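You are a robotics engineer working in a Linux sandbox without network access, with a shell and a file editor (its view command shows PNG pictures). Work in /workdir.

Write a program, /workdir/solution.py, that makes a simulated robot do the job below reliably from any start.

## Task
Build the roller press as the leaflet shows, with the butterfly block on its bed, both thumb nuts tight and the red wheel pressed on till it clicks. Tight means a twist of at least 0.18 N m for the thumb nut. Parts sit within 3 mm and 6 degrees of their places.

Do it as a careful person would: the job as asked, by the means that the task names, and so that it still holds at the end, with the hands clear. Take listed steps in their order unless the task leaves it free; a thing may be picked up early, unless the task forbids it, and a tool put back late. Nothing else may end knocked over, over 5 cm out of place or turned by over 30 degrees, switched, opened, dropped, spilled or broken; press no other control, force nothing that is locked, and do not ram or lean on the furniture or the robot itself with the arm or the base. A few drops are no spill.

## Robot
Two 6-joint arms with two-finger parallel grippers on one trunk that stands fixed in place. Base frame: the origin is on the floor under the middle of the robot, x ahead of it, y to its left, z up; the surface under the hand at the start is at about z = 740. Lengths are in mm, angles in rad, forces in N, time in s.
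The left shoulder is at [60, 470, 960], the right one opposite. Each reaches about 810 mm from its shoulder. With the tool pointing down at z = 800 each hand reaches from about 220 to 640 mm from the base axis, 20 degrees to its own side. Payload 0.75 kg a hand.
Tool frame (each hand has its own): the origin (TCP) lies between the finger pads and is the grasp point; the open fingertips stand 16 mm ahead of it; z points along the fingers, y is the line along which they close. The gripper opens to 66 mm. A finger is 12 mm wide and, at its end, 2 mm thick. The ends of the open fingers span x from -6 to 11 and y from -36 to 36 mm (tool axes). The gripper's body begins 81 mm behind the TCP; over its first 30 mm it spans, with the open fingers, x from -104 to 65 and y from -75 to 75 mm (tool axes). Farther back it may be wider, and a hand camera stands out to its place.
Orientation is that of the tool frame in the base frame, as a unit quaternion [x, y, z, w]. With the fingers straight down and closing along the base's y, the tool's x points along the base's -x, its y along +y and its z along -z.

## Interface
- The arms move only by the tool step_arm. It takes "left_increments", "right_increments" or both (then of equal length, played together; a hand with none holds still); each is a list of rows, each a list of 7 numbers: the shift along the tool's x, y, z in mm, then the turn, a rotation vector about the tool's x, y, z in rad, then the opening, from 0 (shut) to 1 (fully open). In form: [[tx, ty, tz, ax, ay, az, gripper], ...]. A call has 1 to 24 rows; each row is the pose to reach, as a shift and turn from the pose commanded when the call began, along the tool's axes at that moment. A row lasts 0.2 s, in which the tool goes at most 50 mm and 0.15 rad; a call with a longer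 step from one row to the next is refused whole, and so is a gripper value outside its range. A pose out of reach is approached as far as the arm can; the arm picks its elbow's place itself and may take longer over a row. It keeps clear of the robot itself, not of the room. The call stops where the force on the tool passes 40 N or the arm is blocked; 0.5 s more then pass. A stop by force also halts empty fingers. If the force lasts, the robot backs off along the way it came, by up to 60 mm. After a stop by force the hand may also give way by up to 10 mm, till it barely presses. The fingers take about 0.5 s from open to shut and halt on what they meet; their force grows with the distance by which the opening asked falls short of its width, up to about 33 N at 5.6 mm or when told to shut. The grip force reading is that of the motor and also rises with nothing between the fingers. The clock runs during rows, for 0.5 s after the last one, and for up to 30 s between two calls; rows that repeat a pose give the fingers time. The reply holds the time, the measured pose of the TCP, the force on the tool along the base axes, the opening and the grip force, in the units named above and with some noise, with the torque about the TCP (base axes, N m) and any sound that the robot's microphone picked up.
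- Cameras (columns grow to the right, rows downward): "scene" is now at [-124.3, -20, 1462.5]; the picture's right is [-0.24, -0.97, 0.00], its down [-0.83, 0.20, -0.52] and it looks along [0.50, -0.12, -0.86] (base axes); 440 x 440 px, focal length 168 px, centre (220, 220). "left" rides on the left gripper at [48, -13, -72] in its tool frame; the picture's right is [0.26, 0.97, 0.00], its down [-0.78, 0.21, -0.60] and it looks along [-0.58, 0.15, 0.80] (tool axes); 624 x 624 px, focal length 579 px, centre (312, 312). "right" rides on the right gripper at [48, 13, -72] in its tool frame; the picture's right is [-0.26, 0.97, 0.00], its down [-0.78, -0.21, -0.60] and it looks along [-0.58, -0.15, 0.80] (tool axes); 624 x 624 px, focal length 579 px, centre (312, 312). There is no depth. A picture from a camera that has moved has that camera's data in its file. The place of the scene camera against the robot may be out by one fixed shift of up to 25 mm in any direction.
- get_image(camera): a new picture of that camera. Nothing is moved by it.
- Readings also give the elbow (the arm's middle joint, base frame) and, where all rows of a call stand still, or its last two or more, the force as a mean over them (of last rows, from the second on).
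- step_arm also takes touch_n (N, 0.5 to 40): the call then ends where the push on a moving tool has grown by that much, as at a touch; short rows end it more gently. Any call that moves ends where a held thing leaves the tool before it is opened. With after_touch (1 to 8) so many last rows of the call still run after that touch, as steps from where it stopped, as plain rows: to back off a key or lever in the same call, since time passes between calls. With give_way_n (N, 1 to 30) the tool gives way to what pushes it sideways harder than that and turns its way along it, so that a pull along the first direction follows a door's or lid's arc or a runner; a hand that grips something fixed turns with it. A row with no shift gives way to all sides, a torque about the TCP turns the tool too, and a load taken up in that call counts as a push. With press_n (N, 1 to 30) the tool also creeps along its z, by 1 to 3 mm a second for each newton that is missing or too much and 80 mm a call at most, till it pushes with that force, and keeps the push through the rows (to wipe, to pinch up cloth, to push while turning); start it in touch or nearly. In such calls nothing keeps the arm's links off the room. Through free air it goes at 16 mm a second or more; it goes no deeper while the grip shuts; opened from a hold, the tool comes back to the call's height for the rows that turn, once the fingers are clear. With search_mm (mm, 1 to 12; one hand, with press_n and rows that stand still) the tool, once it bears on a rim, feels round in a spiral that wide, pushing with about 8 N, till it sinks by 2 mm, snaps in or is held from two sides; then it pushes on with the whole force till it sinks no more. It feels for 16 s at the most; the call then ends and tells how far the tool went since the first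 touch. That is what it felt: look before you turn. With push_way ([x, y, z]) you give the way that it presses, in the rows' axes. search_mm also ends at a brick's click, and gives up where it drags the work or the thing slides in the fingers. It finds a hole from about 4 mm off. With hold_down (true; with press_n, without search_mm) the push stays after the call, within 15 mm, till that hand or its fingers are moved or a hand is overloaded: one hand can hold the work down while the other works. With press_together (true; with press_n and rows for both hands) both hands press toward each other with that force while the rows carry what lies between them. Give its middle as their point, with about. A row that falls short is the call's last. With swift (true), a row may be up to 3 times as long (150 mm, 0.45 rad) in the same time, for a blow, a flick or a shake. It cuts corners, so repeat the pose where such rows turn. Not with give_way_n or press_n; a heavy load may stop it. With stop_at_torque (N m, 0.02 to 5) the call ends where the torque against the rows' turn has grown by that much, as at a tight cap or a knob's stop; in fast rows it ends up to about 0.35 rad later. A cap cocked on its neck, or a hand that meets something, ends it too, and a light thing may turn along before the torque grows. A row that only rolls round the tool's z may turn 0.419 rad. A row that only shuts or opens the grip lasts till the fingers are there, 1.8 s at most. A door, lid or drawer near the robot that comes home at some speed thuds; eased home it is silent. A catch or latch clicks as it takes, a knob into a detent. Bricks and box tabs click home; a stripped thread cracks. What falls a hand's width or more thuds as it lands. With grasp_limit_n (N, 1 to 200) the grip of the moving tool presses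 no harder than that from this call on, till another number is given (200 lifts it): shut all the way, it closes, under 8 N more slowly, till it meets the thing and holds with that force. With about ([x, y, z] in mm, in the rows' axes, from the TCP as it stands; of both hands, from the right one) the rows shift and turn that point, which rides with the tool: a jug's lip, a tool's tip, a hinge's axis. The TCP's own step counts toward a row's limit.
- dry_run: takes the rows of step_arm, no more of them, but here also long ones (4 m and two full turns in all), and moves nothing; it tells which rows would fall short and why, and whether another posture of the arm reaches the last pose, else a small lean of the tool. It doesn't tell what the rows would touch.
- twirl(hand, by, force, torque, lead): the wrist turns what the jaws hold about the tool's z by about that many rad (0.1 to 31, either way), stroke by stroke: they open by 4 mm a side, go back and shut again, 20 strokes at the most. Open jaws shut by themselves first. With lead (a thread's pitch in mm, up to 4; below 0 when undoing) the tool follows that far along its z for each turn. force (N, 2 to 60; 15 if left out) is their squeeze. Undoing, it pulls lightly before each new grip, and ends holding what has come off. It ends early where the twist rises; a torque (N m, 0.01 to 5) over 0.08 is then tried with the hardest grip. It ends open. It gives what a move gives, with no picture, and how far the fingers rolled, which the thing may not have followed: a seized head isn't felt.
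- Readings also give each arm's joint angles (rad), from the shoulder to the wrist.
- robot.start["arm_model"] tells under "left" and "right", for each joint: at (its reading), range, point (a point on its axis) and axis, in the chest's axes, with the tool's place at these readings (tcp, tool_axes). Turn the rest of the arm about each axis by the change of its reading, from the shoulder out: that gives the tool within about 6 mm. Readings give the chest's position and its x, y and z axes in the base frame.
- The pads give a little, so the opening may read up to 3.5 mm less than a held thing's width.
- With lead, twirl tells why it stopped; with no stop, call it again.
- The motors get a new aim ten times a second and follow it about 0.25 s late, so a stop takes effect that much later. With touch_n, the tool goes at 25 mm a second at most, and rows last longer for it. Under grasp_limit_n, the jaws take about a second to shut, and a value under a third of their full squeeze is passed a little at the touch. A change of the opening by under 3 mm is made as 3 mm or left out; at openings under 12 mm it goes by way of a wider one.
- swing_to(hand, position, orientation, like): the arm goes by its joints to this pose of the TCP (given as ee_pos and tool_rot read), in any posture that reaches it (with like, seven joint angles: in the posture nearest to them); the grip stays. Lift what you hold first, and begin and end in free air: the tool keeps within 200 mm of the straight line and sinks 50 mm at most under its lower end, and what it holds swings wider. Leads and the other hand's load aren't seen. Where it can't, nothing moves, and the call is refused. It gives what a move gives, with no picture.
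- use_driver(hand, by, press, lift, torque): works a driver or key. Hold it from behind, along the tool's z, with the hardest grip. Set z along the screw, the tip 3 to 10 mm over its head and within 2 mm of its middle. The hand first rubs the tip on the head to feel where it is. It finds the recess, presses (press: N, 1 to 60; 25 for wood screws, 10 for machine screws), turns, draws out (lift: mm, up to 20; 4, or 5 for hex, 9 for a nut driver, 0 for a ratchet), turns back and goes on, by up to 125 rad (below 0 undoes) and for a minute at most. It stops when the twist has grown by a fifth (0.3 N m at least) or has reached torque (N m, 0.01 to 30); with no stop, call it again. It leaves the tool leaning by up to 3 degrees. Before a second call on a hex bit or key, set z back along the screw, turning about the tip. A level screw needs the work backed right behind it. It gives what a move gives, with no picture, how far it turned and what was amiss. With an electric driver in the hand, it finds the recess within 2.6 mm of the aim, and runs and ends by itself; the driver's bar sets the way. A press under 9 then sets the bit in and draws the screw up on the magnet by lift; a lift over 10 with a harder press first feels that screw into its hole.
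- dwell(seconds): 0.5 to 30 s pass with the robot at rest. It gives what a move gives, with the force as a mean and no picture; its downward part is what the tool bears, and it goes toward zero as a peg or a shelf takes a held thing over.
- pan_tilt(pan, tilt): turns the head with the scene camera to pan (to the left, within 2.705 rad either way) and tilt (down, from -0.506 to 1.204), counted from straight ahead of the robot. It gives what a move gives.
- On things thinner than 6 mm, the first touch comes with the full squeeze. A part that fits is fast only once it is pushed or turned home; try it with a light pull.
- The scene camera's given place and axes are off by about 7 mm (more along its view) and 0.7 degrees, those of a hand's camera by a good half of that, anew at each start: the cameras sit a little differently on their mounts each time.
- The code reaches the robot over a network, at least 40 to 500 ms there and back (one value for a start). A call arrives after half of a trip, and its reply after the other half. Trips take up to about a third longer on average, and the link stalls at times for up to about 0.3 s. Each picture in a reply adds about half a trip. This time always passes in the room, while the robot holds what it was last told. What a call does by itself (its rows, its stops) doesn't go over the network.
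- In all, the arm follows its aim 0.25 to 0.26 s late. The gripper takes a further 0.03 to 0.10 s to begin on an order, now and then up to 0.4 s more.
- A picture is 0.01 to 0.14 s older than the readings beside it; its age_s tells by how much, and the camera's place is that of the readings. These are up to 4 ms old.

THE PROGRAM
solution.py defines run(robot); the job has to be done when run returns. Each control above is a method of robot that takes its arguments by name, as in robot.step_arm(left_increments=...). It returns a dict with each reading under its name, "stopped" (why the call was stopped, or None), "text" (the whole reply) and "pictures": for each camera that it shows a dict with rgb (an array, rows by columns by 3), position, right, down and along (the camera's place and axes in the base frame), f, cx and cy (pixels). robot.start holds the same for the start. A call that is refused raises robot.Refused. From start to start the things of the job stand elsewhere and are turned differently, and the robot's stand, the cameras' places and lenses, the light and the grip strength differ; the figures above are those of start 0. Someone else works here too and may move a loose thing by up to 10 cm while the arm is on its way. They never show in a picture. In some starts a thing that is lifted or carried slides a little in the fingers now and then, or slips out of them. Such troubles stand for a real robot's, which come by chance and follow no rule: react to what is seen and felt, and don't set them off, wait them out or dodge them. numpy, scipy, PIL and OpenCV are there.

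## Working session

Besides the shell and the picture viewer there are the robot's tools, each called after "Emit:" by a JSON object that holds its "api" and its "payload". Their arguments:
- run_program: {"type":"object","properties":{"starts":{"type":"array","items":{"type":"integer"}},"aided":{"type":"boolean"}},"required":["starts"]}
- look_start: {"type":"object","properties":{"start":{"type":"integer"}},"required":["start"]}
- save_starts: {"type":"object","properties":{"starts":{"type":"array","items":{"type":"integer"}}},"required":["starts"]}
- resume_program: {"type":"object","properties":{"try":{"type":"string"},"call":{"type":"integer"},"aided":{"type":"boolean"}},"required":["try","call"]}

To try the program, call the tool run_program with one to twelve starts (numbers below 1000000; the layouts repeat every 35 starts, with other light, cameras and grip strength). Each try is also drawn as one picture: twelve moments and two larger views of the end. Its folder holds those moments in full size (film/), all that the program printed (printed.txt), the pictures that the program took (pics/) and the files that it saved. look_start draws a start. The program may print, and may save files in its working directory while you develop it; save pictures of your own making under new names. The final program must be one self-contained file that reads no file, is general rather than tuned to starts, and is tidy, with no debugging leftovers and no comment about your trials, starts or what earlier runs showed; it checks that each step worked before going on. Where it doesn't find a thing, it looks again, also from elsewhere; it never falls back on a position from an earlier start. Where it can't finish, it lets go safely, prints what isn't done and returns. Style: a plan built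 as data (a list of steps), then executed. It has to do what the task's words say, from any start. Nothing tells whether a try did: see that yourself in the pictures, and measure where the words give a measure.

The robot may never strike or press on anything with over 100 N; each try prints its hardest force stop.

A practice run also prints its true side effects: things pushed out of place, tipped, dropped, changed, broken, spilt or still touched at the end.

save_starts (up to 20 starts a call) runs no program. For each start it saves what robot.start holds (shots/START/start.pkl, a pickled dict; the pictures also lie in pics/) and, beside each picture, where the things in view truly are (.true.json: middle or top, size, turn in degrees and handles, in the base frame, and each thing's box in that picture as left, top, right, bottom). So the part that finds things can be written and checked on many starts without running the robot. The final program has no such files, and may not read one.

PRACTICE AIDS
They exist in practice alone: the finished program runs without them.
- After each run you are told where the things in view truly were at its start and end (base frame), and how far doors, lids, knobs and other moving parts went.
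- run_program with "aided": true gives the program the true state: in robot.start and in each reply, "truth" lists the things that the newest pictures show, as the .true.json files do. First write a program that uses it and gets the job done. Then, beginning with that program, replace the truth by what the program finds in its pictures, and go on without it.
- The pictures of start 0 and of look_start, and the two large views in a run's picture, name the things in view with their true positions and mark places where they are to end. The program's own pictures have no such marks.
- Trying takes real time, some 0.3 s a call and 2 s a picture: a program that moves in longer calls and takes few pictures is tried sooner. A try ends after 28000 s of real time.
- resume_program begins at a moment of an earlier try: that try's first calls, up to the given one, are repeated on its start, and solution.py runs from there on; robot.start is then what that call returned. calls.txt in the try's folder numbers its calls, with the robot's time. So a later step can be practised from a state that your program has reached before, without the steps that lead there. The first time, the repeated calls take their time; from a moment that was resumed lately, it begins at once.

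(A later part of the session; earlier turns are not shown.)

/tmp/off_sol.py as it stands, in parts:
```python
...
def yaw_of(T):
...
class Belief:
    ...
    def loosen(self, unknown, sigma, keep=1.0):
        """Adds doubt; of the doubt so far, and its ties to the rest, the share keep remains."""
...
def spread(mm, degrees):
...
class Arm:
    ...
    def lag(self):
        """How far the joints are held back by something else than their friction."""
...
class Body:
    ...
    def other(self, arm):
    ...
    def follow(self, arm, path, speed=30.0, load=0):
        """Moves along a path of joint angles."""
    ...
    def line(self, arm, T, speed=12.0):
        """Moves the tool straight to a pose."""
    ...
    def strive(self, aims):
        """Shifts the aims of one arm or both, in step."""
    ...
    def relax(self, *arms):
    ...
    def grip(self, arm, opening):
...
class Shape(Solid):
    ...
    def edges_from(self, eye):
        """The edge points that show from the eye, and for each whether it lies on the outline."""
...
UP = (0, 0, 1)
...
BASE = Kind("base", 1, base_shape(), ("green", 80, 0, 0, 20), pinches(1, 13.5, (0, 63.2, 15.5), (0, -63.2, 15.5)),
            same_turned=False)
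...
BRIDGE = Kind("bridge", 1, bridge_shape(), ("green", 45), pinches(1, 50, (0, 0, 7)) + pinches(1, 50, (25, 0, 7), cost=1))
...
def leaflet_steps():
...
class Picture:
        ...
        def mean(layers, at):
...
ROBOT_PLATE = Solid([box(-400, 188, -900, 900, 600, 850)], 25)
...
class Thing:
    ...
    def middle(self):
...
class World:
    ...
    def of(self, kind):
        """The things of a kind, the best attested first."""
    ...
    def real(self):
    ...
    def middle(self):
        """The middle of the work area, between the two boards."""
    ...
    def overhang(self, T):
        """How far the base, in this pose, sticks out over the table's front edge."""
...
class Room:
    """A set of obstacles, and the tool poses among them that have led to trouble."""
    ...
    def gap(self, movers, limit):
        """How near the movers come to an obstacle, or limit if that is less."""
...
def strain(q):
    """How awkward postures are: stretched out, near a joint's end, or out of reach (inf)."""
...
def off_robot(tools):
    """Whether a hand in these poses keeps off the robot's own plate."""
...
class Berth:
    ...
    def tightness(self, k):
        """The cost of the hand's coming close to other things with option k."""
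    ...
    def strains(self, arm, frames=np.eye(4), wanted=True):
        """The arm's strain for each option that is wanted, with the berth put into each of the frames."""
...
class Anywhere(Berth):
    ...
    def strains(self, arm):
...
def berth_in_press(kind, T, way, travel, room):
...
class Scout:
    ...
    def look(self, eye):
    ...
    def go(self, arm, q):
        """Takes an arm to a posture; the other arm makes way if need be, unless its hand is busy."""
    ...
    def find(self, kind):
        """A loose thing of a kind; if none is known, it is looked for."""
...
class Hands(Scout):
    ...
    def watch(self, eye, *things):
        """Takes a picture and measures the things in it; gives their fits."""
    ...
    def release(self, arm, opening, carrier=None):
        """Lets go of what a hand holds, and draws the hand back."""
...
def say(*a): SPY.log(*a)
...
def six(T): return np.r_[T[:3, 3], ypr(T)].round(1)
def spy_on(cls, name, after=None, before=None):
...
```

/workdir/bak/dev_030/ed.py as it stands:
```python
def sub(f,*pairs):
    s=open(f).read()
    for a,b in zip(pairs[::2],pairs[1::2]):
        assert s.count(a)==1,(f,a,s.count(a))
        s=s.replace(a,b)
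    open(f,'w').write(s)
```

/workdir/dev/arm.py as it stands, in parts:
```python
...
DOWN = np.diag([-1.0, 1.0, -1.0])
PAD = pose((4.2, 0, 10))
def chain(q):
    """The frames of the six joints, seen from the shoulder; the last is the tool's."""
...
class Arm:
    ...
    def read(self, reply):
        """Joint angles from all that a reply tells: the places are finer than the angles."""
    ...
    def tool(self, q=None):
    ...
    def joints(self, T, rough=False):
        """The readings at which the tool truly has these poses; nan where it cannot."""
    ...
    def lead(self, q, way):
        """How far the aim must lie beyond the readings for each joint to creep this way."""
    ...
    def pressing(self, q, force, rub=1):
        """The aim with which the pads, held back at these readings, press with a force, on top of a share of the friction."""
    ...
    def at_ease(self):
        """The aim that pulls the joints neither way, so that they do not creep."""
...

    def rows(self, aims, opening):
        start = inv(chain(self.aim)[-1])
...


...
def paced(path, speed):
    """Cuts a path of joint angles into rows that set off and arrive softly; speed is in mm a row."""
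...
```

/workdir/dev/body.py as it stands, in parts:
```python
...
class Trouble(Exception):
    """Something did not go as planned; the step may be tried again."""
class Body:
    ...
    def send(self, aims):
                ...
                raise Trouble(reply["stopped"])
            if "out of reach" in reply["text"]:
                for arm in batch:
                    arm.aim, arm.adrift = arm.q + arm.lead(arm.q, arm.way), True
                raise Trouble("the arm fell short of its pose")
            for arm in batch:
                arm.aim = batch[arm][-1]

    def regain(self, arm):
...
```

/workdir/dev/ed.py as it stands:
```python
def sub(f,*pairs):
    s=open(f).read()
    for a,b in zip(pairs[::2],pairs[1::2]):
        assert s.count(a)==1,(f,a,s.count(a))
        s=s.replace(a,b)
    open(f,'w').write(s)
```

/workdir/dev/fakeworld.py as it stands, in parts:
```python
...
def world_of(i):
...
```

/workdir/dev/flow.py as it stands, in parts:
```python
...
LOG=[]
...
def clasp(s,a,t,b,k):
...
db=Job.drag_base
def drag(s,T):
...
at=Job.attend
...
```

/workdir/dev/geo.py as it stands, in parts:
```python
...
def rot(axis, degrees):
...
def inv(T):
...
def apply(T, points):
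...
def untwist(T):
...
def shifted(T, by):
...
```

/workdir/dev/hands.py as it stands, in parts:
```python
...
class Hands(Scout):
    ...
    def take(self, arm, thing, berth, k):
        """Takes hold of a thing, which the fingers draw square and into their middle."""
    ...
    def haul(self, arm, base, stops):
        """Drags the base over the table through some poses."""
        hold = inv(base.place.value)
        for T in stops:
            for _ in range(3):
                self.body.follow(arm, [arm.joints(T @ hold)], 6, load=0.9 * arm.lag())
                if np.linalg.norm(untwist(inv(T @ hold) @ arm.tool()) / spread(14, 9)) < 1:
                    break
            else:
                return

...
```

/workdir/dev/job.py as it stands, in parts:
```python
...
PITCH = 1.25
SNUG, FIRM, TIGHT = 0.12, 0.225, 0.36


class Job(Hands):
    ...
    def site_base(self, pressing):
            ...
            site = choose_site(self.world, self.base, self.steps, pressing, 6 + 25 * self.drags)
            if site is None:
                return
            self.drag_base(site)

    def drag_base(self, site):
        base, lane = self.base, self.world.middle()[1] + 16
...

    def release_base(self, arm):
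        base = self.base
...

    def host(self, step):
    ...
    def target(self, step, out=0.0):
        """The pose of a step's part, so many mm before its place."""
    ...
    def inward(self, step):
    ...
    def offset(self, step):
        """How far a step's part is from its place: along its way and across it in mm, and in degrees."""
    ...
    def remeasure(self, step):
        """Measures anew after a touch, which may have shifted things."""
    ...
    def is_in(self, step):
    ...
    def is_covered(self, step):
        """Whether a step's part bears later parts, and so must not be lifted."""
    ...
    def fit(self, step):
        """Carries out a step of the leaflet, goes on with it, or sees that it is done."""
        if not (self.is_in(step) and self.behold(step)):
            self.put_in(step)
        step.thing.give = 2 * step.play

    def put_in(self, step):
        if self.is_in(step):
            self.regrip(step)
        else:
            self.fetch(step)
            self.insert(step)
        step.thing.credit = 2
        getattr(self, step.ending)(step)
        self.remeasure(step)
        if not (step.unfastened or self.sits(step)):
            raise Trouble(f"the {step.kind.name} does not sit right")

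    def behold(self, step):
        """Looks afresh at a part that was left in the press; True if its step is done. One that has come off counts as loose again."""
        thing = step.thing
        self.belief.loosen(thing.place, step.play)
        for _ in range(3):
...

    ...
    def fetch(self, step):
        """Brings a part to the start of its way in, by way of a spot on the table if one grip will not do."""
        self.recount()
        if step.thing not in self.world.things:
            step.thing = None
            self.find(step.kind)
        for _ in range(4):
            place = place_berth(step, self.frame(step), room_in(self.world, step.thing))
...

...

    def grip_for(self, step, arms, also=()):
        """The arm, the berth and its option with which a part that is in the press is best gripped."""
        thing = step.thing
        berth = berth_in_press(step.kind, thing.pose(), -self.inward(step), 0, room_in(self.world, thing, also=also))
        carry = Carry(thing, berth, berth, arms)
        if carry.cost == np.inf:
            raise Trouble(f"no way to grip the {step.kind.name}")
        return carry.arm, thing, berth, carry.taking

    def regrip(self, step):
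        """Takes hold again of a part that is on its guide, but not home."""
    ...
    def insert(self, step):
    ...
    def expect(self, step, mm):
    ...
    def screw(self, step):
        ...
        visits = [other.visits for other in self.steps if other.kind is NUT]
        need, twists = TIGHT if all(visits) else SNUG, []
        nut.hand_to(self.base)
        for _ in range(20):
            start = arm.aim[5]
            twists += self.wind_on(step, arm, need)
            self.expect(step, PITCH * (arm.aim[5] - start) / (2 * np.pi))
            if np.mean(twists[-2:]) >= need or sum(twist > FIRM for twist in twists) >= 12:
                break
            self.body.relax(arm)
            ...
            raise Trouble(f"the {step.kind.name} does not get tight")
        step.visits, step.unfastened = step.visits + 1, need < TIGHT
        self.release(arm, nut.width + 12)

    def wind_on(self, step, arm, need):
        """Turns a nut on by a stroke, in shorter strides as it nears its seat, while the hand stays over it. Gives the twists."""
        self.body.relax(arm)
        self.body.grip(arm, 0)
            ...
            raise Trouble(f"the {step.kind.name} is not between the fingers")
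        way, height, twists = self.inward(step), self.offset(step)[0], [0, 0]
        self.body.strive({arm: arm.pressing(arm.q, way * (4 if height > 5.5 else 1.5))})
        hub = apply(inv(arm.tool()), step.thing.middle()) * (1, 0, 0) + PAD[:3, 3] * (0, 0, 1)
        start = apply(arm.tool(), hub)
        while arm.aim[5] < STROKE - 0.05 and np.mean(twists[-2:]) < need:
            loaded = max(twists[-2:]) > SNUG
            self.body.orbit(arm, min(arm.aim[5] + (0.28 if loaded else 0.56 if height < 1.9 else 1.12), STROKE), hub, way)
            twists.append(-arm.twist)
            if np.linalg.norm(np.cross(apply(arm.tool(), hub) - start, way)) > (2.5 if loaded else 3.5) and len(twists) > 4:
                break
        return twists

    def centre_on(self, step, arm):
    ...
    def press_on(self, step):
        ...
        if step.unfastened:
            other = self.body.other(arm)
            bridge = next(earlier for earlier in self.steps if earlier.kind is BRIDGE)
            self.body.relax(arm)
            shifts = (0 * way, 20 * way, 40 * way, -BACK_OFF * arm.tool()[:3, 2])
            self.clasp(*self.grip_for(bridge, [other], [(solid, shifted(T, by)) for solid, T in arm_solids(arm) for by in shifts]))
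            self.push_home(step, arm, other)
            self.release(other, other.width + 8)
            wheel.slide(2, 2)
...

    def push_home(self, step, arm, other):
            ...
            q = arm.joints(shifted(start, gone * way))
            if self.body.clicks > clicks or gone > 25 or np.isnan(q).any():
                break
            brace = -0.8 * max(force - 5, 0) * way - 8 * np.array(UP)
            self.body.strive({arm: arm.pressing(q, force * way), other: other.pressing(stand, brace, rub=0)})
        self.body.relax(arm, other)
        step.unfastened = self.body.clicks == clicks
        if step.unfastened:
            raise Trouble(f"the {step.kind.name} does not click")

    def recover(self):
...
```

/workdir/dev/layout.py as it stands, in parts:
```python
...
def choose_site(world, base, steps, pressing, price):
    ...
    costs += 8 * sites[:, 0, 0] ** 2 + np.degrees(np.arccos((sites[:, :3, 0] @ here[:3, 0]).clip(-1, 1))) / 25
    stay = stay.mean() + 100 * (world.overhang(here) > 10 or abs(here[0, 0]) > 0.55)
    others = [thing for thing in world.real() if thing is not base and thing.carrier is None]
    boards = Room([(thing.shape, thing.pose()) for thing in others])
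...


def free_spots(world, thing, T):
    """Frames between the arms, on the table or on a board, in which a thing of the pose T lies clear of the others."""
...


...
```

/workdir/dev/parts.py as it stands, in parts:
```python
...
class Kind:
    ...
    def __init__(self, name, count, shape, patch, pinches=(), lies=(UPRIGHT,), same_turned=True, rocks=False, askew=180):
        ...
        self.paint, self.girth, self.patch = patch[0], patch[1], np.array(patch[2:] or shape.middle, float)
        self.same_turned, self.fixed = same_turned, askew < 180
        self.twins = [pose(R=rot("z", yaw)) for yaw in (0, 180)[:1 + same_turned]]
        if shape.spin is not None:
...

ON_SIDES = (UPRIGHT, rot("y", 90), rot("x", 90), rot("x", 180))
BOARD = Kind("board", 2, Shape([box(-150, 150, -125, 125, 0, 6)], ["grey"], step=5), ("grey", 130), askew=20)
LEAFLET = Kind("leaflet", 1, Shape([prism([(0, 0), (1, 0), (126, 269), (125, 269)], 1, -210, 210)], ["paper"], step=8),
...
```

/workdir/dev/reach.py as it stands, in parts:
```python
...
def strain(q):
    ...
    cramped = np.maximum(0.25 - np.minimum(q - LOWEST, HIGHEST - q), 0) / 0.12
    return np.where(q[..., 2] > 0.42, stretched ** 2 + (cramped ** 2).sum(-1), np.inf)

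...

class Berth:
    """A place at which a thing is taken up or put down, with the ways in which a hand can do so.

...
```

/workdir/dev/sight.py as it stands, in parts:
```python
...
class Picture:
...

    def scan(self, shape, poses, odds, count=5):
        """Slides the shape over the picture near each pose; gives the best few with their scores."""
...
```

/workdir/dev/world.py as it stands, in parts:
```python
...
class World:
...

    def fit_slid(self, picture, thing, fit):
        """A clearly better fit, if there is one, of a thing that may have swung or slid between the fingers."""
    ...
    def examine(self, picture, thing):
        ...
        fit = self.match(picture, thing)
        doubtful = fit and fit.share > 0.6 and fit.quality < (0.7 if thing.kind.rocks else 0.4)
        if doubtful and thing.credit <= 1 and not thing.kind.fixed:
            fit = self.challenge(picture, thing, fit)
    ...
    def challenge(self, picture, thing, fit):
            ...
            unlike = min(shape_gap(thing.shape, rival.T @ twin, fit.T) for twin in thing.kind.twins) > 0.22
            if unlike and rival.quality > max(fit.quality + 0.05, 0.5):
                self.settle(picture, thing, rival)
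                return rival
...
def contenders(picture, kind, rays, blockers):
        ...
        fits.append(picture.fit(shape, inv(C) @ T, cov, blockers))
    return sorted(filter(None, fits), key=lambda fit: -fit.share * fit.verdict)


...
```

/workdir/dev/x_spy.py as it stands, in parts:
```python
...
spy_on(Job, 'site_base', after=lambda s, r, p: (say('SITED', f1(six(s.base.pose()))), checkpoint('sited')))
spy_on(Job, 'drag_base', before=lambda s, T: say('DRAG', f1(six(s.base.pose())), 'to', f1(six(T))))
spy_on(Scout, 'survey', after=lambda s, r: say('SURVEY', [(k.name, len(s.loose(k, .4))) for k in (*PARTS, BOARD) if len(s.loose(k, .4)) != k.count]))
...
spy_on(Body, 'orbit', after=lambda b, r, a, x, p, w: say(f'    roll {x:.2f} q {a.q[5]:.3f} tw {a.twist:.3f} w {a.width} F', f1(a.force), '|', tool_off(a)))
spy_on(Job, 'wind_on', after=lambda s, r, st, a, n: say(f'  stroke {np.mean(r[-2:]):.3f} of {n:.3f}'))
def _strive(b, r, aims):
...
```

```bash
cd /workdir/dev && cat > /tmp/t.py <<'E'
from ed import sub
sub('sight.py', '''    def scan(self, shape, poses, odds, count=5):''', '''    def stray_edges(self, shape, T):
        """How much edge there is within a shape's outline that is none of its own."""
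        inside, off = np.zeros_like(self.rgb[..., 0]), np.ones_like(self.rgb[..., 0])
        for piece in shape.pieces:
            cv2.fillConvexPoly(inside, cv2.convexHull(self.pixels(apply(T, piece)).round().astype(np.int32)), 1)
        k, scale = shape.edges_from(inv(T)[:3, 3])[0], self.f / apply(T, shape.middle)[2]
        ends = shape.points[k, None] + shape.along[k, None] * [[-0.8], [0.8]]
        cv2.polylines(off, self.pixels(apply(T, ends)).round().astype(np.int32), False, 0)
        stray = (cv2.erode(inside, np.ones((7, 7))) > 0) & (cv2.distanceTransform(off, cv2.DIST_L2, 3) > 1.5 + scale / 2)
        return (np.max(self.slopes(), axis=0)[stray & ~self.covered()] ** 2).sum() / scale

    def scan(self, shape, poses, odds, count=5):''')
sub('world.py', '''        doubtful = fit and fit.share > 0.6 and fit.quality < (0.7 if thing.kind.rocks else 0.4)
''', '''        doubtful = fit and fit.share > 0.6 and (thing.kind.notched or fit.quality < (0.7 if thing.kind.rocks else 0.4))
''', '''            if unlike and rival.quality > max(fit.quality + 0.05, 0.5):
''', '''            if unlike and rival.quality > 0.5 and rival.verdict > weighed(picture, thing.kind, fit).verdict + 0.04:
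''', '''    return sorted(filter(None, fits), key=lambda fit: -fit.share * fit.verdict)
''', '''    return sorted((weighed(picture, kind, fit) for fit in fits if fit), key=lambda fit: -fit.share * fit.verdict)


def weighed(picture, kind, fit):
    """Corrects the verdict on a notched part, which has much the same outline either way up, by the edges within it."""
    if kind.notched:
        fit.verdict += 0.04 * ((picture.pose() @ fit.T)[2, 2] > 0.8) - picture.stray_edges(kind.shape, fit.T) / 2000
    return fit
''')
sub('parts.py', '''        self.same_turned, self.fixed = same_turned, askew < 180
''', '''        self.same_turned, self.fixed, self.notched = same_turned, askew < 180, lies is ON_SIDES
''', '''ON_SIDES = (UPRIGHT, rot("y", 90), rot("x", 90), rot("x", 180))
''', '', '''RODS = ''', '''ON_SIDES = (UPRIGHT, rot("y", 90), rot("x", 90), rot("x", 180))
RODS = ''')
sub('reach.py', '''    return np.where(q[..., 2] > 0.42, stretched ** 2 + (cramped ** 2).sum(-1), np.inf)''',
'''    straight = np.maximum(0.62 - q[..., 2], 0) / 0.07
    return np.where(q[..., 2] > 0.42, stretched ** 2 + straight ** 2 + (cramped ** 2).sum(-1), np.inf)''')
sub('body.py', '''            if "out of reach" in reply["text"]:
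                for arm in batch:
                    arm.aim, arm.adrift = arm.q + arm.lead(arm.q, arm.way), True
                raise Trouble("the arm fell short of its pose")
            for arm in batch:
                arm.aim = batch[arm][-1]
''', '''            for arm in batch:
                arm.arrive(batch[arm], reply["text"])
            if "out of reach" in reply["text"]:
                raise Trouble("the arm fell short of its pose")
''')
sub('arm.py', '''    def rows(self, aims, opening):''', '''    def arrive(self, aims, report):
        """Notes the aim after some rows: the last, or as far before it as the robot reports to have fallen short."""
        short = re.search(self.name + r" hand out of reach.*?short by ([\\d.]+) mm and ([\\d.]+) rad", report)
        if short:
            self.adrift, aims = True, paced([self.q, *aims], 1)
            left = [untwist(inv(T) @ chain(aims[-1])[-1]) for T in chain(aims)[-1]]
            sizes = np.linalg.norm(np.reshape(left, (-1, 2, 3)), axis=2)
            aims = aims[:np.argmin(abs(sizes - np.array(short.groups(), float)) @ (1, 100)) + 1]
        self.aim = aims[-1]

    def rows(self, aims, opening):''')
E
python3 - < /tmp/t.py; head -20 geo.py; cat belief.py | head -12; grep -h "out of reach" ../runs/0{19,2?,30}_start*/log.txt | grep -v TROUBLE | sed 's/[0-9.]\+/N/g' | sort | uniq -c | sort -rn | cut -c1-330 | head
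```

```text
import functools
import itertools

import cv2
import numpy as np
from scipy.ndimage import uniform_filter
from scipy.spatial import ConvexHull
from scipy.spatial.transform import Rotation


def rot(axis, degrees):
    return Rotation.from_euler(axis, degrees, degrees=True).as_matrix()


def pose(p=(0, 0, 0), R=np.eye(3)):
    T = np.eye(4)
    T[:3, :3], T[:3, 3] = R, p
    return T


from geo import *


class Belief:
    """The joint covariance of everything that the pictures help to measure (a Kalman filter)."""

    def __init__(self):
        self.cov = np.zeros((0, 0))
        self.unknowns = []

    def add(self, value, sigma):
        unknown = Unknown(value, slice(len(self.cov), len(self.cov) + len(sigma)))
      8 [N N] step_arm {}  left hand out of reach, approached as far as the arm can: row N (row N: the arm would meet the other arm; short by N mm and N rad)
      5 [N N] step_arm {}  right hand out of reach, approached as far as the arm can: row N (row N: the arm would meet the robot's body; short by N mm and N rad)
      1 [N N] step_arm {}  right hand out of reach, approached as far as the arm can: row N (row N: the arm would meet the other arm; short by N mm and N rad)
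      1 [N N] step_arm {}  right hand out of reach, approached as far as the arm can: row N (row N: the arm can't take that pose from this posture; short by N mm and N rad)
      1 [N N] step_arm {}  left hand out of reach, approached as far as the arm can: row N (row N: the arm would meet the other arm; short by N mm and N rad)|heard: snap
```

```bash
cd /workdir/runs && for r in 0{27,28,29,30}_start*; do grep -H "out of reach" $r/log.txt | grep -v TROUBLE | while read l; do n=$(echo "$l" | sed 's/.*log.txt:\[\([0-9]*\) .*/\1/'); echo "$r $n $(echo $l | grep -o 'can: .*' | cut -c1-110) || $(awk -v n=$n '$1==n' $r/calls.txt | cut -c1-100)"; done; done; grep -h "out of reach" -r /workdir/runs/00*/printed.txt /workdir/runs/01*/printed.txt /workdir/runs/01*/log.txt 2>/dev/null | cut -c1-300 | head -5
```

```text
027_start1 99 can: row 6 (row 6: the arm would meet the robot's body; short by 4.0 mm and 0.017 rad) || 99 220.5 s step_arm
027_start1 101 can: row 2 (row 2: the arm would meet the robot's body; short by 4.0 mm and 0.0 rad) || 101 222.8 s step_arm
028_start11 679 can: row 3 (row 3: the arm would meet the other arm; short by 6.0 mm and 0.017 rad) || 679 1054.7 s step_arm
028_start30 115 can: row 1 (row 1: the arm can't take that pose from this posture; short by 0.0 mm and 0.087 rad) || 115 278.8 s step_arm
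029_start26 1280 can: row 4 (row 4: the arm would meet the other arm; short by 3.0 mm and 0.0 rad) || 1280 2017.5 s step_arm
029_start26 1284 can: row 1 (row 1: the arm would meet the other arm; short by 11.0 mm and 0.017 rad) || 1284 2022.2 s step_arm
029_start26 1288 can: row 1 (row 1: the arm would meet the other arm; short by 14.0 mm and 0.017 rad) || 1288 2026.4 s step_arm
029_start26 1292 can: row 1 (row 1: the arm would meet the other arm; short by 11.0 mm and 0.017 rad) || 1292 2030.8 s step_arm
029_start26 1296 can: row 1 (row 1: the arm would meet the other arm; short by 5.0 mm and 0.0 rad) || 1296 2035.2 s step_arm
029_start26 1300 can: row 2 (row 2: the arm would meet the other arm; short by 9.0 mm and 0.0 rad) || 1300 2039.7 s step_arm
029_start26 1304 can: row 1 (row 1: the arm would meet the other arm; short by 8.0 mm and 0.0 rad) || 1304 2043.6 s step_arm
030_start49 1183 can: row 3 (row 3: the arm would meet the other arm; short by 3.0 mm and 0.0 rad)|heard: snap || 1183 1958.9 s step_arm
030_start52 93 can: row 2 (row 2: the arm would meet the robot's body; short by 6.0 mm and 0.0 rad) || 93 212.4 s step_arm
030_start61 702 can: row 6 (row 6: the arm would meet the robot's body; short by 9.0 mm and 0.0 rad) || 702 1272.1 s step_arm
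right hand out of reach, approached as far as the arm can: row 3 (row 3: the arm would meet the robot's body; short by 5.0 mm and 0.0 rad)
```

```bash
cd /workdir/dev && cat > /tmp/t.py <<'E'
from ed import sub
s=open('arm.py').read()
a=s.index('    def arrive('); b=s.index('    def rows(')
s=s[:a]+'''    def arrive(self, aims, report):
        """Notes the aim after some rows. If one of them fell short, the aim is left that far before it."""
        self.aim = aims[-1]
        short = re.search(self.name + r" hand out of reach.*?\\(row (\\d+).*?by ([\\d.]+) mm and ([\\d.]+) rad", report)
        if short:
            row, mm, rad = map(float, short.groups())
            goal = min(aims[int(row) - 1], aims[-1], key=lambda aim: abs(aim - self.q).sum())
            left = untwist(inv(chain(goal)[-1]) @ chain(self.at_ease())[-1])
            share = (mm + 290 * rad) / (np.linalg.norm(left[:3]) + 290 * np.linalg.norm(left[3:]) + 1e-9)
            self.aim, self.adrift = goal + (self.at_ease() - goal) * min(share, 1), True

'''+s[b:]
open('arm.py','w').write(s)
sub('geo.py','import itertools\n','import itertools\nimport re\n')

sub('job.py', '''SNUG, FIRM, TIGHT = 0.12, 0.225, 0.36
''', '''SNUG, TIGHT = (0.12, 0.08), (0.21, 0.35)


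def proves(twists, level, amount):
    """Whether twists, in N m, go beyond a level by an amount in all."""
    return np.maximum(np.subtract(twists, level), 0).sum() >= amount
''', '''        need, twists = TIGHT if all(visits) else SNUG, []
''', '''        need, twists = TIGHT if all(visits) else SNUG, [0]
''', '''            twists += self.wind_on(step, arm, need)
''', '''            self.wind_on(step, arm, twists, need)
''', '''            if np.mean(twists[-2:]) >= need or sum(twist > FIRM for twist in twists) >= 12:
''', '''            if proves(twists, *need):
''', '''step.visits + 1, need < TIGHT
''', '''step.visits + 1, need is not TIGHT
''', '''    def wind_on(self, step, arm, need):
        """Turns a nut on by a stroke, in shorter strides as it nears its seat, while the hand stays over it. Gives the twists."""
''', '''    def wind_on(self, step, arm, twists, need):
        """Turns a nut on by a stroke, in shorter strides as it nears its seat, while the hand stays over it. Notes the twists."""
''', '''        way, height, twists = self.inward(step), self.offset(step)[0], [0, 0]
''', '''        way, height, first = self.inward(step), self.offset(step)[0], len(twists)
''', '''        while arm.aim[5] < STROKE - 0.05 and np.mean(twists[-2:]) < need:
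            loaded = max(twists[-2:]) > SNUG
''', '''        while arm.aim[5] < STROKE - 0.05 and not proves(twists, *need):
            loaded = max(twists[-2:]) > SNUG[0]
''', '''            if np.linalg.norm(np.cross(apply(arm.tool(), hub) - start, way)) > (2.5 if loaded else 3.5) and len(twists) > 4:
                break
        return twists
''', '''            drift = np.linalg.norm(np.cross(apply(arm.tool(), hub) - start, way))
            if drift > 2.5 and max(twists[-2:]) > SNUG[0] or drift > 3.5 and len(twists) > first + 2:
                break
''',
# grips
'''    def grip_for(self, step, arms, also=()):
        """The arm, the berth and its option with which a part that is in the press is best gripped."""
        thing = step.thing
        berth = berth_in_press(step.kind, thing.pose(), -self.inward(step), 0, room_in(self.world, thing, also=also))
        carry = Carry(thing, berth, berth, arms)
        if carry.cost == np.inf:
            raise Trouble(f"no way to grip the {step.kind.name}")
        return carry.arm, thing, berth, carry.taking
''', '''    def grip_for(self, step, arms, extras=((),), only=None):
        """The arm, berth and option with which a part in the press is best gripped, clear of the first extra solids that allow it."""
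        thing = step.thing
        for also in extras:
            berth = berth_in_press(step.kind, thing.pose(), -self.inward(step), 0, room_in(self.world, thing, also=also))
            berth = berth.serving(only or berth.grasps)
            carry = Carry(thing, berth, berth, arms)
            if carry.cost < np.inf:
                return carry.arm, thing, berth, carry.taking
        raise Trouble(f"no way to grip the {step.kind.name}")

    def tamp(self, step):
        """Pushes a part that has caught in its guide down with shut fingers."""
        arm, thing, berth, k = self.grip_for(step, self.body.arms, only=pokes(step.kind))
        hand, high = berth.twin(k) @ berth.options[k][0].T, self.offset(step)[0]
        self.intent = [berth.tools[k]]
        self.go(arm, arm.joints(berth.tools[k] @ pose((0, 0, -BACK_OFF))))
        self.watch(arm, self.base, thing)
        self.body.grip(arm, 0)
        for out in (high + 8, -4 - min(step.misses, 4)):
            self.body.line(arm, self.target(step, out) @ hand, 4)
        self.release(arm, 4)
        self.expect(step, high)
''', '''            other = self.body.other(arm)
            bridge = next(earlier for earlier in self.steps if earlier.kind is BRIDGE)
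            self.body.relax(arm)
            shifts = (0 * way, 20 * way, 40 * way, -BACK_OFF * arm.tool()[:3, 2])
            self.clasp(*self.grip_for(bridge, [other], [(solid, shifted(T, by)) for solid, T in arm_solids(arm) for by in shifts]))
''', '''            other = self.body.other(arm)
            bridge = next(earlier for earlier in self.steps if earlier.kind is BRIDGE)
            self.body.relax(arm)
            sweeps = ([*np.linspace(0 * way, far * way, 4), -BACK_OFF * arm.tool()[:3, 2]] for far in (85, 70, 55, 40))
            extras = ([(solid, shifted(T, by)) for solid, T in arm_solids(arm) for by in sweep] for sweep in sweeps)
            self.clasp(*self.grip_for(bridge, [other], extras))
''', '''            self.body.strive({arm: arm.pressing(q, force * way), other: other.pressing(stand, brace, rub=0)})
        self.body.relax(arm, other)
        step.unfastened = self.body.clicks == clicks
''', '''            try:
                self.body.strive({arm: arm.pressing(q, force * way), other: other.pressing(stand, brace, rub=0)})
            finally:
                step.unfastened = self.body.clicks == clicks
        self.body.relax(arm, other)
''', '''            if self.body.clicks > clicks or gone > 25 or np.isnan(q).any():
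''', '''            if not step.unfastened or gone > 25 or np.isnan(q).any():
''', '''        self.body.relax(arm, other)
        if step.unfastened:
''', '''        self.body.relax(arm, other)
        step.unfastened = self.body.clicks == clicks
        if step.unfastened:
''',
# fit / behold
'''        if not (self.is_in(step) and self.behold(step)):
            self.put_in(step)
''', '''        if step.thing and step.thing.carrier and step.thing not in self.world.things:
            self.reclaim(step)
        if not (self.is_in(step) and self.behold(step)):
            self.put_in(step)
''', '''        if self.is_in(step):
            self.regrip(step)
        else:
            self.fetch(step)
            self.insert(step)
        step.thing.credit = 2
        getattr(self, step.ending)(step)
''', '''        ending = getattr(self, step.ending)
        if not self.is_in(step):
            self.fetch(step)
            self.insert(step)
        elif step.short:
            ending = self.tamp
        else:
            self.regrip(step)
        step.thing.credit = 2
        ending(step)
''', '''    def behold(self, step):''', '''    def reclaim(self, step):
        """Takes it that a part which went missing near the press has dropped into its place, till it is looked at."""
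        thing, place = step.thing, self.target(step)
        if np.linalg.norm((self.world.missed.get(step.kind, place[:3, 3]) - place[:3, 3])[:2]) < 120:
            thing.carrier, thing.credit, thing.place.value = self.host(step), 2, inv(self.host(step).pose()) @ place
            self.belief.loosen(thing.place, spread(1, 1.5), keep=0)
            self.world.things.append(thing)

    def behold(self, step):''', '''            self.remeasure(step)
            if step.seen > 0.45:
                break
        along''', '''            self.remeasure(step)
            if step.seen < 0.5 and not self.is_covered(step):
                stations = [self.target(step, out) for out in np.arange(0, step.travel + 5, 4)]
                self.world.trace([self.look(eye) for eye in self.eyes], thing, stations)
                self.remeasure(step)
            if step.seen > 0.45:
                break
        along''', '''        if step.thing not in self.world.things:
            step.thing = None
            self.find(step.kind)
        for _ in range(4):''', '''        if step.thing not in self.world.things:
            self.find(step.kind)
            step.thing = None
        for _ in range(4):''')
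sub('world.py', '''    def fit_slid(self, picture, thing, fit):''', '''    def trace(self, pictures, thing, poses):
        """Moves a thing to the one of some poses at which the pictures show it, if there is one."""
        doubt, before = spread(2, 2.5), thing.pose()

        def trial(T):
            thing.place.value = inv(thing.carrier.pose()) @ T
            fits = [self.fit(picture, thing, np.diag(doubt ** 2)) for picture in pictures]
            return sum(fit.verdict * min(fit.share, 0.5) for fit in fits if fit and fit.quality > 0.5)

        trial(max([before, *poses], key=trial))
        self.belief.loosen(thing.place, doubt)

    def fit_slid(self, picture, thing, fit):''')
sub('reach.py', '''class Berth:
''', '''def pokes(kind):
    """The poses in which shut fingers touch the middle of a kind's top."""
    top = (0, 0, kind.shape.high[2] + 5)
    return [Grasp(pose(top, rot("z", yaw) @ DOWN @ rot("y", lean)) @ inv(PAD), 0, abs(lean) / 15)
            for yaw in range(0, 180, 30) for lean in (-30, -15, 0, 15, 30)]


class Berth:
''')
sub('x_spy.py', '''spy_on(Job, 'wind_on', after=lambda s, r, st, a, n: say(f'  stroke {np.mean(r[-2:]):.3f} of {n:.3f}'))''',
'''spy_on(Job, 'wind_on', after=lambda s, r, st, a, t, n: say(f'  stroke {np.mean(t[-2:]):.3f} of {n}'))
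spy_on(Job, 'tamp', before=lambda s, st: say('TAMP'))
spy_on(Job, 'reclaim', after=lambda s, r, st: say('RECLAIM', st.thing in s.world.things))
spy_on(World, 'trace', after=lambda w, r, p, t, x: say('TRACE', rel(t)))''')
E
python3 - < /tmp/t.py; cat flow.py fakeworld.py
```

```text
"""Flow test with a perfect kinematic robot and no vision:  python3 flow.py layouts..."""
from fakeworld import *
from main import *
import job as J, hands as H, traceback
class F: verdict=.4;quality=.8;share=.8;good=True;surprise=0
World.forget=lambda *a:None
World.match=World.examine=lambda s,p,t:F
Scout.look=lambda s,e:None
Arm.pressing=lambda s,q,f,rub=1:s.aim
Arm.at_ease=lambda s:s.aim
Body.regain=lambda s,a:setattr(a,'adrift',False)
Arm.lag=lambda s:np.zeros(6)
LOG=[]
def send(self,aims,**k):
    for a,rows in aims.items():
        P=chain(np.array([a.aim,*rows]))[-1]
        d=np.array([untwist(inv(x)@y) for x,y in zip(P,P[1:])])
        pure=abs(d[:,:5]).max()<1e-6;assert abs(rows[-1][5]-a.aim[5])<3.1 or len(rows)>24
        assert np.linalg.norm(d[:,:3],axis=1).max()<50 and np.linalg.norm(d[:,3:],axis=1).max()<(.41 if pure else .15),'row too long'
        assert not pure or abs(rows[-1][5]-a.aim[5])<3.1
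        S.clock+=.2*len(rows)+.8*(1+len(rows)//24)
        a.aim=rows[-1];q=a.aim
        for _ in range(3): q=a.aim-a.lead(q,a.way)
        a.q=q
        if a.opening==0: a.width=a.want
        else: a.width=a.opening
        names=[x.name for x in traceback.extract_stack()]
        a.twist=0
        if 'wind_on' in names and S.offset(S.step)[0]<.9: a.twist=-.35
        if 'push_home' in names: self.clicks+=1;w=S.step.thing;w.place.value=inv(w.carrier.pose())@S.target(S.step)
        if not S.held(a) and not {'travel','clasp','grip','relax','push_home','screw'}&set(names):
            g=S.room(a).gap(movers(a,a.q,[]),2)
            if g<.5: LOG.append(f'!{names[-4]}{g:.1f}'+str([(i,k,round(Room([o[:2]]).gap([m],2),1),o[0].radius.round()) for i,o in enumerate(S.room(a).obstacles) for k,m in enumerate(movers(a,a.q,[])) if Room([o[:2]]).gap([m],2)<.5]))
Body.send=send
tk=Hands.clasp
def clasp(s,a,t,b,k):
    a.want=b.options[k][0].width;LOG.append(f'{a.name[0]}{np.degrees(np.arccos(-b.tools[k][2,2]*.999999)):.0f}');return tk(s,a,t,b,k)
Hands.clasp=clasp
db=Job.drag_base
def drag(s,T):
    db(s,T);LOG.append(f'({T[0,3]:.0f},{T[1,3]:.0f},{yaw_of(T):.0f})')
Job.drag_base=drag
at=Job.attend
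def attend(s,st,out,*k):
    at(s,st,out,*k);LOG.append(f'q{st.thing.carrier.q[2]:.2f}'+('' if len(s.eyes)>1 else '-BLIND'))
Job.attend=attend
for i in map(int,sys.argv[1:]):
    t0=time.time();B,W=world_of(i)
    class R:
        start=B.robot.start
        class Refused(Exception): pass
    S=Job(R);S.body,S.world,S.belief,S.clock=B,W,B.belief,0
    S.lenses={a:Picture(R.start['pictures'][a.name],a,[]) for a in B.arms}
    W.of(BASE)[0].place.value[2,3]=742
    for a in B.arms: a.adrift=False;B.follow(a,[parked(a)])
    W.stands=[apply(t.pose(),t.shape.corners) for t in W.real() if t.kind in (CHEEK,REST,DRIVE,ROLLER,WHEEL,BED,BRIDGE)]
    LOG.clear();ok=True
    for name,action,*st in plan_for(S)[2:]:
        if st and action==S.fit: S.step=st[0]
        if name.startswith('fit'):
            st0=st[0];LOG.append('|'+st0.kind.name[:2])
            if not S.loose(st0.kind):
                t=Thing(st0.kind,S.belief,st0.place,spread(1,1));t.carrier=S.base;t.credit=2;W.things.append(t);st0.thing=t;LOG.append('?');continue
        if not (ok:=S.persist(action,*st,tries=2)): break
    S.persist(S.stand_clear,tries=1)
    print(i,ok,' '.join(LOG),f'{S.clock:.0f}s cpu{time.time()-t0:.0f}',flush=True)
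from dv import *
from layout import *
from truth import *
def world_of(i):
    B=fake(pickle.load(open(f'/workdir/shots/{i}/start.pkl','rb')));W=World(B.belief,B.arms);o=origin(i)
    T=truth(i)
    def add(k,P): t=Thing(k,B.belief,P,spread(1,1));t.credit=1;W.things.append(t)
    ch=[t for t in T if t['name']=='slotted cheek'][0];yl=ch['yaw']
    for t in T:
        k=kind_of(t['name'])
        if k is None or k is WHEEL: continue
        R=rot('z',yl if k in(DRIVE,ROLLER) else t['yaw'])
        if t['tilt']>60 and k is PRESSER: R=rot('z',t['yaw'])@rot('y',90)
        P=pose(t['centre']-R@k.shape.middle,R)
        if k.rocks: P[2,3]=max(P[2,3],740)+(3 if 4<t['tilt']<60 else 0)
        add(k,P)
    top=W.of(ROLLER)[0].pose()
    add(WHEEL,top@pose((124,-5,10)))
    add(BOARD,top@pose((40,55,-21),rot('z',90)));add(BOARD,pose((o[0],o[1]-280,740)));add(LEAFLET,pose((o[0]+190,o[1]+30,740)))
    return B,W
```

```bash
cd /workdir/dev && cat > /tmp/t.py <<'E'
from ed import sub
s=open('job.py').read()
a=s.index('    def drag_base('); b=s.index('    def release_base(')
s=s[:a]+'''    def drag_base(self, arm, berth, k, stops):
        self.take(arm, self.base, berth, k)
        self.drags += 1
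        self.haul(arm, self.base, stops)
        self.release_base(arm)

'''+s[b:]
open('job.py','w').write(s)
sub('job.py','''            if site is None:
                return
            self.drag_base(site)
''','''            drag = None if site is None else plan_drag(self.world, self.base, site)
            if drag is None:
                return
            self.drag_base(*drag)
''')
sub('hands.py','''        """Drags the base over the table through some poses."""
        hold = inv(base.place.value)
        for T in stops:
            for _ in range(3):
                self.body.follow(arm, [arm.joints(T @ hold)], 6, load=0.9 * arm.lag())
                if np.linalg.norm(untwist(inv(T @ hold) @ arm.tool()) / spread(14, 9)) < 1:
                    break
''','''        """Drags the base over the table through some poses, bearing it up a little."""
        tools = stops @ inv(base.place.value)
        for T, near in [*((shifted(T, (0, 0, 2.5)), spread(14, 9)) for T in tools), (tools[-1], spread(4, 4))]:
            for _ in range(4):
                self.body.follow(arm, [arm.joints(T)], 6, load=0.9 * arm.lag())
                if np.linalg.norm(untwist(inv(T) @ arm.tool()) / near) < 1:
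                    break
''')
sub('layout.py','''    stay = stay.mean() + 100 * (world.overhang(here) > 10 or abs(here[0, 0]) > 0.55)
''','''    stay = stay.mean() + 4 * max(world.overhang(here) - 10, 0) + 100 * (abs(here[0, 0]) > 0.55)
''','''def free_spots(''','''def drag_ways(world, here, site):
    """Ways for the base to a site, each as poses close together and how far these are from the site.

    The base is turned about its middle, at one point of its way; that twists the grip least."""
    (x, y), turn = world.middle(), (yaw_of(site) - yaw_of(here) + 180) % 360 - 180
    start, end = here[:2, 3], site[:2, 3]
    for pivot in [start, end, *itertools.product((start[0], end[0] + 30, max(end[0] - 30, x - 150)), y + np.array([-15, 15, 45]))]:
        marks = np.array([(*start, 0), (*pivot, 0), (*pivot, turn), (*end, turn)]) * (1, 1, 1.5)
        run = np.r_[0, np.cumsum(np.linalg.norm(np.diff(marks, axis=0), axis=1))]
        marks = np.array([np.interp(np.linspace(0, run[-1], int(run[-1] / 14) + 2), run, column) for column in marks.T]).T
        stops = [pose((a, b, here[2, 3]), rot("z", yaw_of(here) + c / 1.5)) for a, b, c in marks]
        yield np.array(stops), np.linalg.norm(marks - marks[-1], axis=1)


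def plan_drag(world, base, site):
    """The arm, berth, option and poses with which the base is best dragged toward a site; None if it gets no nearer."""
    here, choices = base.pose(), []
    berth = Berth(BASE, here, UP, 0, room_in(world, base), 6)
    grips = {arm: berth.strains(arm) + [grasp.cost for grasp, _ in berth.options] for arm in world.arms}
    others = Room([(thing.shape, thing.pose()) for thing in world.real() if thing is not base and thing.carrier is None])
    need = 0.8 * others.gap([(BASE.shape, here)], 8)
    for stops, left in drag_ways(world, here, site):
        clear = np.array([others.gap([(BASE.shape, T)], need) >= need for T in stops])
        tools = stops[:, None] @ inv(here) @ berth.tools
        for arm in world.arms:
            q = arm.joints(tools)
            steady = abs(np.diff(q, axis=0, prepend=q[:1])).max(2) < 0.6
            goes = np.cumprod((strain(q) < 6) & off_robot(shifted(tools, (-8, 0, 0))) & steady & clear[:, None], axis=0)
            for k, last in enumerate(np.where(goes, left[:, None], np.inf).argmin(0)):
                if grips[arm][k] < np.inf and left[last] < 0.8 * left[0]:
                    cost = grips[arm][k] + berth.tightness(k) + strain(q[:last + 1, k]).mean() + last / 12 + left[last] / 7
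                    choices.append((cost, (arm, berth, k, stops[1:last + 1])))
    return cheapest(choices)[1]


def free_spots(''')
sub('x_spy.py',"spy_on(Job, 'drag_base', before=lambda s, T: say('DRAG', f1(six(s.base.pose())), 'to', f1(six(T))))",
"spy_on(Job, 'drag_base', before=lambda s, a, b, k, T: say('DRAG', f1(six(s.base.pose())), 'to', f1(six(T[-1])), len(T)))")
sub('flow.py','''def drag(s,T):
    db(s,T);LOG.append(f'({T[0,3]:.0f},{T[1,3]:.0f},{yaw_of(T):.0f})')''','''def drag(s,a,b,k,P):
    db(s,a,b,k,P);T=P[-1];LOG.append(f'({T[0,3]:.0f},{T[1,3]:.0f},{yaw_of(T):.0f};{len(P)})')''')
E
python3 - < /tmp/t.py; cat > /tmp/t.py <<'E'
from fakeworld import *
import time
for i in range(35):
    t0=time.time();B,W=world_of(i); base=W.of(BASE)[0]; base.place.value[2,3]=742
    steps=leaflet_steps(); out=[f'{i}: ({base.pose()[0,3]:.0f},{base.pose()[1,3]:.0f},{yaw_of(base.pose()):.0f})']
    for d in range(5):
        site=choose_site(W,base,steps,steps[:4],6+25*d)
        if site is None: out.append('ok'); break
        t1=time.time();drag=plan_drag(W,base,site)
        out.append(f'site({site[0,3]:.0f},{site[1,3]:.0f},{yaw_of(site):.0f})')
        if drag is None: out.append('STUCK'); break
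        a,b,k,P=drag; T=P[-1]; base.place.value=T
        out.append(f'{a.name[0]}{np.degrees(np.arccos(-b.tools[k][2,2]*.999999)):.0f}->({T[0,3]:.0f},{T[1,3]:.0f},{yaw_of(T):.0f};{len(P)}) [{time.time()-t1:.1f}s]')
    print(*out,f'{time.time()-t0:.0f}s',flush=True)
E
timeout 570 python3 - < /tmp/t.py
```

```text
0: (552,-66,179) site(370,-85,90) r10->(370,-85,90;23) [0.1s] ok 24s
1: (412,-84,110) site(305,-45,90) r10->(305,-45,90;11) [0.0s] ok 23s
2: (449,3,178) site(320,-25,90) l10->(320,-25,90;19) [0.1s] ok 22s
3: (404,-48,131) site(305,-27,90) l20->(305,-27,90;12) [0.1s] ok 24s
4: (501,-48,-39) site(320,-5,-90) r0->(339,-24,-90;18) [0.0s] ok 22s
5: (535,-116,-16) site(320,-45,-90) r0->(337,-67,-90;23) [0.1s] ok 24s
6: (500,-8,178) site(331,-36,99) l20->(331,-36,99;21) [0.1s] ok 25s
7: (503,-46,-166) site(329,-30,-81) r10->(329,-30,-81;22) [0.1s] ok 23s
8: (531,-43,157) site(445,5,-63) r10->(415,-25,-90;21) [0.1s] ok 24s
9: (503,-36,147) site(320,-25,90) r0->(346,-34,90;18) [0.1s] ok 24s
10: (403,-17,-178) site(321,-12,-90) r0->(321,-12,-90;16) [0.1s] ok 22s
11: (465,-83,112) site(320,-29,90) r0->(345,-38,90;12) [0.0s] ok 24s
12: (458,-35,29) site(320,-12,-90) l10->(320,-12,-90;23) [0.1s] ok 21s
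13: (534,-33,67) site(320,-5,90) r20->(346,-9,90;17) [0.1s] ok 21s
14: (425,-81,83) site(332,-62,81) r10->(332,-62,81;7) [0.0s] ok 22s
15: (424,-86,-130) site(320,-45,-90) r10->(320,-45,-90;13) [0.0s] ok 22s
16: (452,-99,126) site(320,-45,90) r0->(344,-55,90;13) [0.0s] ok 24s
17: (514,-39,66) site(320,-25,90) r20->(347,-27,90;15) [0.0s] ok 23s
18: (435,-43,-139) site(320,-25,-90) r10->(320,-25,-90;14) [0.0s] ok 21s
19: (516,-42,48) site(333,-24,-81) r10->(333,-24,-81;28) [0.1s] ok 22s
20: (393,-159,-158) site(305,-95,-90) r0->(305,-95,-90;16) [0.0s] ok 22s
21: (499,-59,-34) site(320,-6,-90) r0->(346,-13,-90;18) [0.0s] ok 21s
22: (507,-49,-135) site(320,-25,-90) r10->(320,-25,-90;19) [0.0s] ok 23s
23: (425,-31,-25) site(320,-5,-90) l20->(320,-5,-90;16) [0.0s] ok 20s
24: (508,-49,57) site(320,-25,90) r20->(346,-28,90;16) [0.0s] ok 21s
```

```bash
cd /workdir/dev && cat > /tmp/t.py <<'E'
from ed import sub
sub('layout.py','left[last] / 7','left[last] / 4','''    others = Room([(thing.shape, thing.pose()) for thing in world.real() if thing is not base and thing.carrier is None])
    need''','''    loose = [(thing.shape, thing.pose()) for thing in world.real() if thing is not base and thing.carrier is None]
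    others = Room([(ROBOT_PLATE, np.eye(4)), *loose])
    need''')
E
python3 - < /tmp/t.py; (timeout 500 python3 flow.py 8 0 4 > /tmp/f1.txt 2>&1 &) ; for a in "35 664 700" "61 684 712" "61 474 492"; do set -- $a; echo "=== $1"; awk -v a=$2 -v b=$3 '{n=substr($1,2)+0} n>=a && n<=b' ../runs/030_start$1/log.txt | grep -v CHECKP | sed 's/base e[0-9]* p[0-9]* s[0-9]* u[0-9]* | //; s/ p[0-9]* / /g' | cut -c1-165; done
```

```text
=== 35
[664 1240]   see r bed e79 s40 u7 | butte e73 s100 u3 off 0.6 -0.4 1.0 -0.2 0.3 -0.2
[664 1240] DONE butterfly block off 0.6 -0.4 1.0 -0.2 0.3 -0.2
[664 1240] STEP 7 bed
[672 1260]   see l bed e67 s76 u2 off 1.4 -2.5 -1.1 -0.6 -0.2 -0.2
[673 1260]   see r bed e75 s59 u7 off 1.1 -0.7 0.2 -0.4 -0.0 -0.1
[673 1260] BEHOLD True 2 0.75
[673 1260] DONE bed off 1.1 -0.7 0.2 -0.4 -0.0 -0.1
[673 1260] STEP 9 top roller
[673 1260] FORGET top roller 449.5 217.2 760.7
[673 1260] TROUBLE no way to grip the top roller
[674 1263] STEP 9 top roller
[680 1273] take left top roller lean 31 w 30 449.4 217.4 760.4 -0.0 -0.9 90.0
[683 1281]   exam top roller e94 s73 u8 449.1 217.5 761.2 0.0 -0.1 89.8
[685 1283]   see l top r e81 s76 u5 449.1 217.5 761.1 0.0 0.0 89.8
[688 1288]   took 29.3 1.1 0.8 0.9 -0.2 0.0 0.1
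[690 1290]   see l top r e79 s72 u0 449.4 217.2 783.7 0.1 0.1 -90.1
[696 1309]   see l top r e74 s72 u0 off 1.7 -0.5 38.9 0.1 -0.5 -0.1
[699 1316]   see r top r e78 s87 u4 off 1.4 -0.8 38.9 -0.1 -0.3 -0.2
[700 1316]   see l top r e77 s72 u0 off 1.1 -0.9 39.3 -0.1 -0.3 -0.2
[700 1316]   attend eyes 2 q -0.9 0.9 0.8 -0.4 1.1 1.0
=== 61
[684 1243]   see r cheek e65 s46 u1 | press e61 s86 u12 off -0.3 0.0 21.5 -0.6 0.2 0.6
[684 1243]   ENTERED pressure block 0.0 0.0 0.0
[685 1246]    bring 8.5 ['off -0.3 0.6 7.7 0.1 0.2 -0.0'] F -0.6 -0.7 2.8 w 20.4
[686 1246]   see l cheek e72 s45 u1 | press e70 s42 u3 off -0.6 -0.9 7.1 -1.3 0.1 -0.2
[687 1246]   see r cheek e67 s47 u4 | press e60 s65 u2 off -0.3 -0.5 7.6 -0.9 0.3 -0.3
[687 1246] release ['off -0.3 -0.5 7.6 -0.9 0.3 -0.3'] F -0.6 -0.7 2.8 w 20.4
[692 1253]   see l cheek e69 s61 u1 | press e64 s53 u3 off 0.1 0.2 -0.4 0.1 -0.7 -0.3
[693 1253]   see r cheek e74 s32 u3 | press e71 s68 u3 off 0.1 -0.2 -0.6 0.1 -0.3 -0.0
[693 1253] DONE pressure block off 0.1 -0.2 -0.6 0.1 -0.3 -0.0
[693 1253] STEP 9 top roller
[700 1269]   see l top r e79 s70 u1 off 1.3 0.6 1.0 -0.3 -0.5 0.0
[701 1269]   see r top r e64 s79 u1 off 1.3 0.3 0.7 -0.3 -0.3 -0.1
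[701 1269] BEHOLD True 2 0.79
[701 1269] DONE top roller off 1.3 0.3 0.7 -0.3 -0.3 -0.1
[701 1269] STEP 11 pressure block
[701 1269] take right pressure block lean 10 w 21 406.5 -499.8 747.2 0.2 0.1 105.4
[702 1272] step_arm {}  right hand out of reach, approached as far as the arm can: row 6 (row 6: the arm would meet the robot's body; short by 9.0 mm and 0.0 rad)
[702 1272] TROUBLE the arm fell short of its pose
[705 1278] STEP 11 pressure block
[705 1278] take right pressure block lean 10 w 21 406.5 -499.8 747.2 0.2 0.1 105.4
[708 1286]   exam pressure block e73 s100 u4 406.7 -499.8 747.0 0.2 0.1 105.6
[710 1288]   see r press e68 s100 u1 406.7 -499.8 747.0 0.2 0.2 105.7
=== 61
[477 904]   exam bed rest e54 s100 u4 528.8 114.4 744.2 -0.2 -2.0 90.2
[479 907]   see l bed r e54 s100 u5 528.4 114.1 744.8 -0.1 -1.8 90.2
[482 911]   took 11.2 0.2 -0.9 -1.1 0.1 -0.1 -0.3
[484 912]   see l bed r e60 s46 u6 528.5 111.7 768.0 -0.2 1.0 89.1
[484 912] TROUBLE a pose is out of the left arm's reach
[485 915] STEP 6 bed rest
[490 932]   see l bed r e58 s45 u2 280.4 42.6 762.0 1.0 -0.1 0.7
[491 935] release ['280.6 41.4 741.1 0.2 -0.2 0.1'] F -1.4 0.7 7.1 w 11.1
```

```bash
sleep 200; cat /tmp/f1.txt
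```

```text
Trying again: no room to put the bearing in
Trying again: no room to put the bearing in
8 False r10 (415,-25,-90;21) |ch l40 q0.77 |ch l0 q0.66 |be l50 q0.80 |be 255s cpu26
0 True r10 (370,-85,90;23) |ch l10 q0.81 |ch l30 q0.57 |be l0 r20 q0.65 |be l0 r30 q1.85 |dr l0 q0.74 |be l20 q0.89 |be l50 r20 q1.43 |be r20 q1.72 |bu r0 q1.12 |to l20 q0.78 |pr r10 q0.87 |pr r20 q1.74 |br r0 q1.29 |th r0 q1.02 |th r0 q1.54 r0 q1.06 r0 q1.58 |wh l20 q1.51 r40 q1.40 1405s cpu66
4 True r0 (339,-24,-90;18) |ch l20 q0.99 |ch l0 q1.12 |be l30 q0.79 |be l20 q0.80 |dr l0 q0.98 |be l10 q0.87 |be l20 q1.38 |be r20 q1.50 |bu r0 q1.34 |to l10 q1.05 |pr r10 q1.49 |pr r0 q0.73 |br r0 q1.13 |th r0 q1.41 |th ? r0 q1.45 l0 q1.33 |wh l30 r42 q2.16 l20 q2.10 1109s cpu58
```

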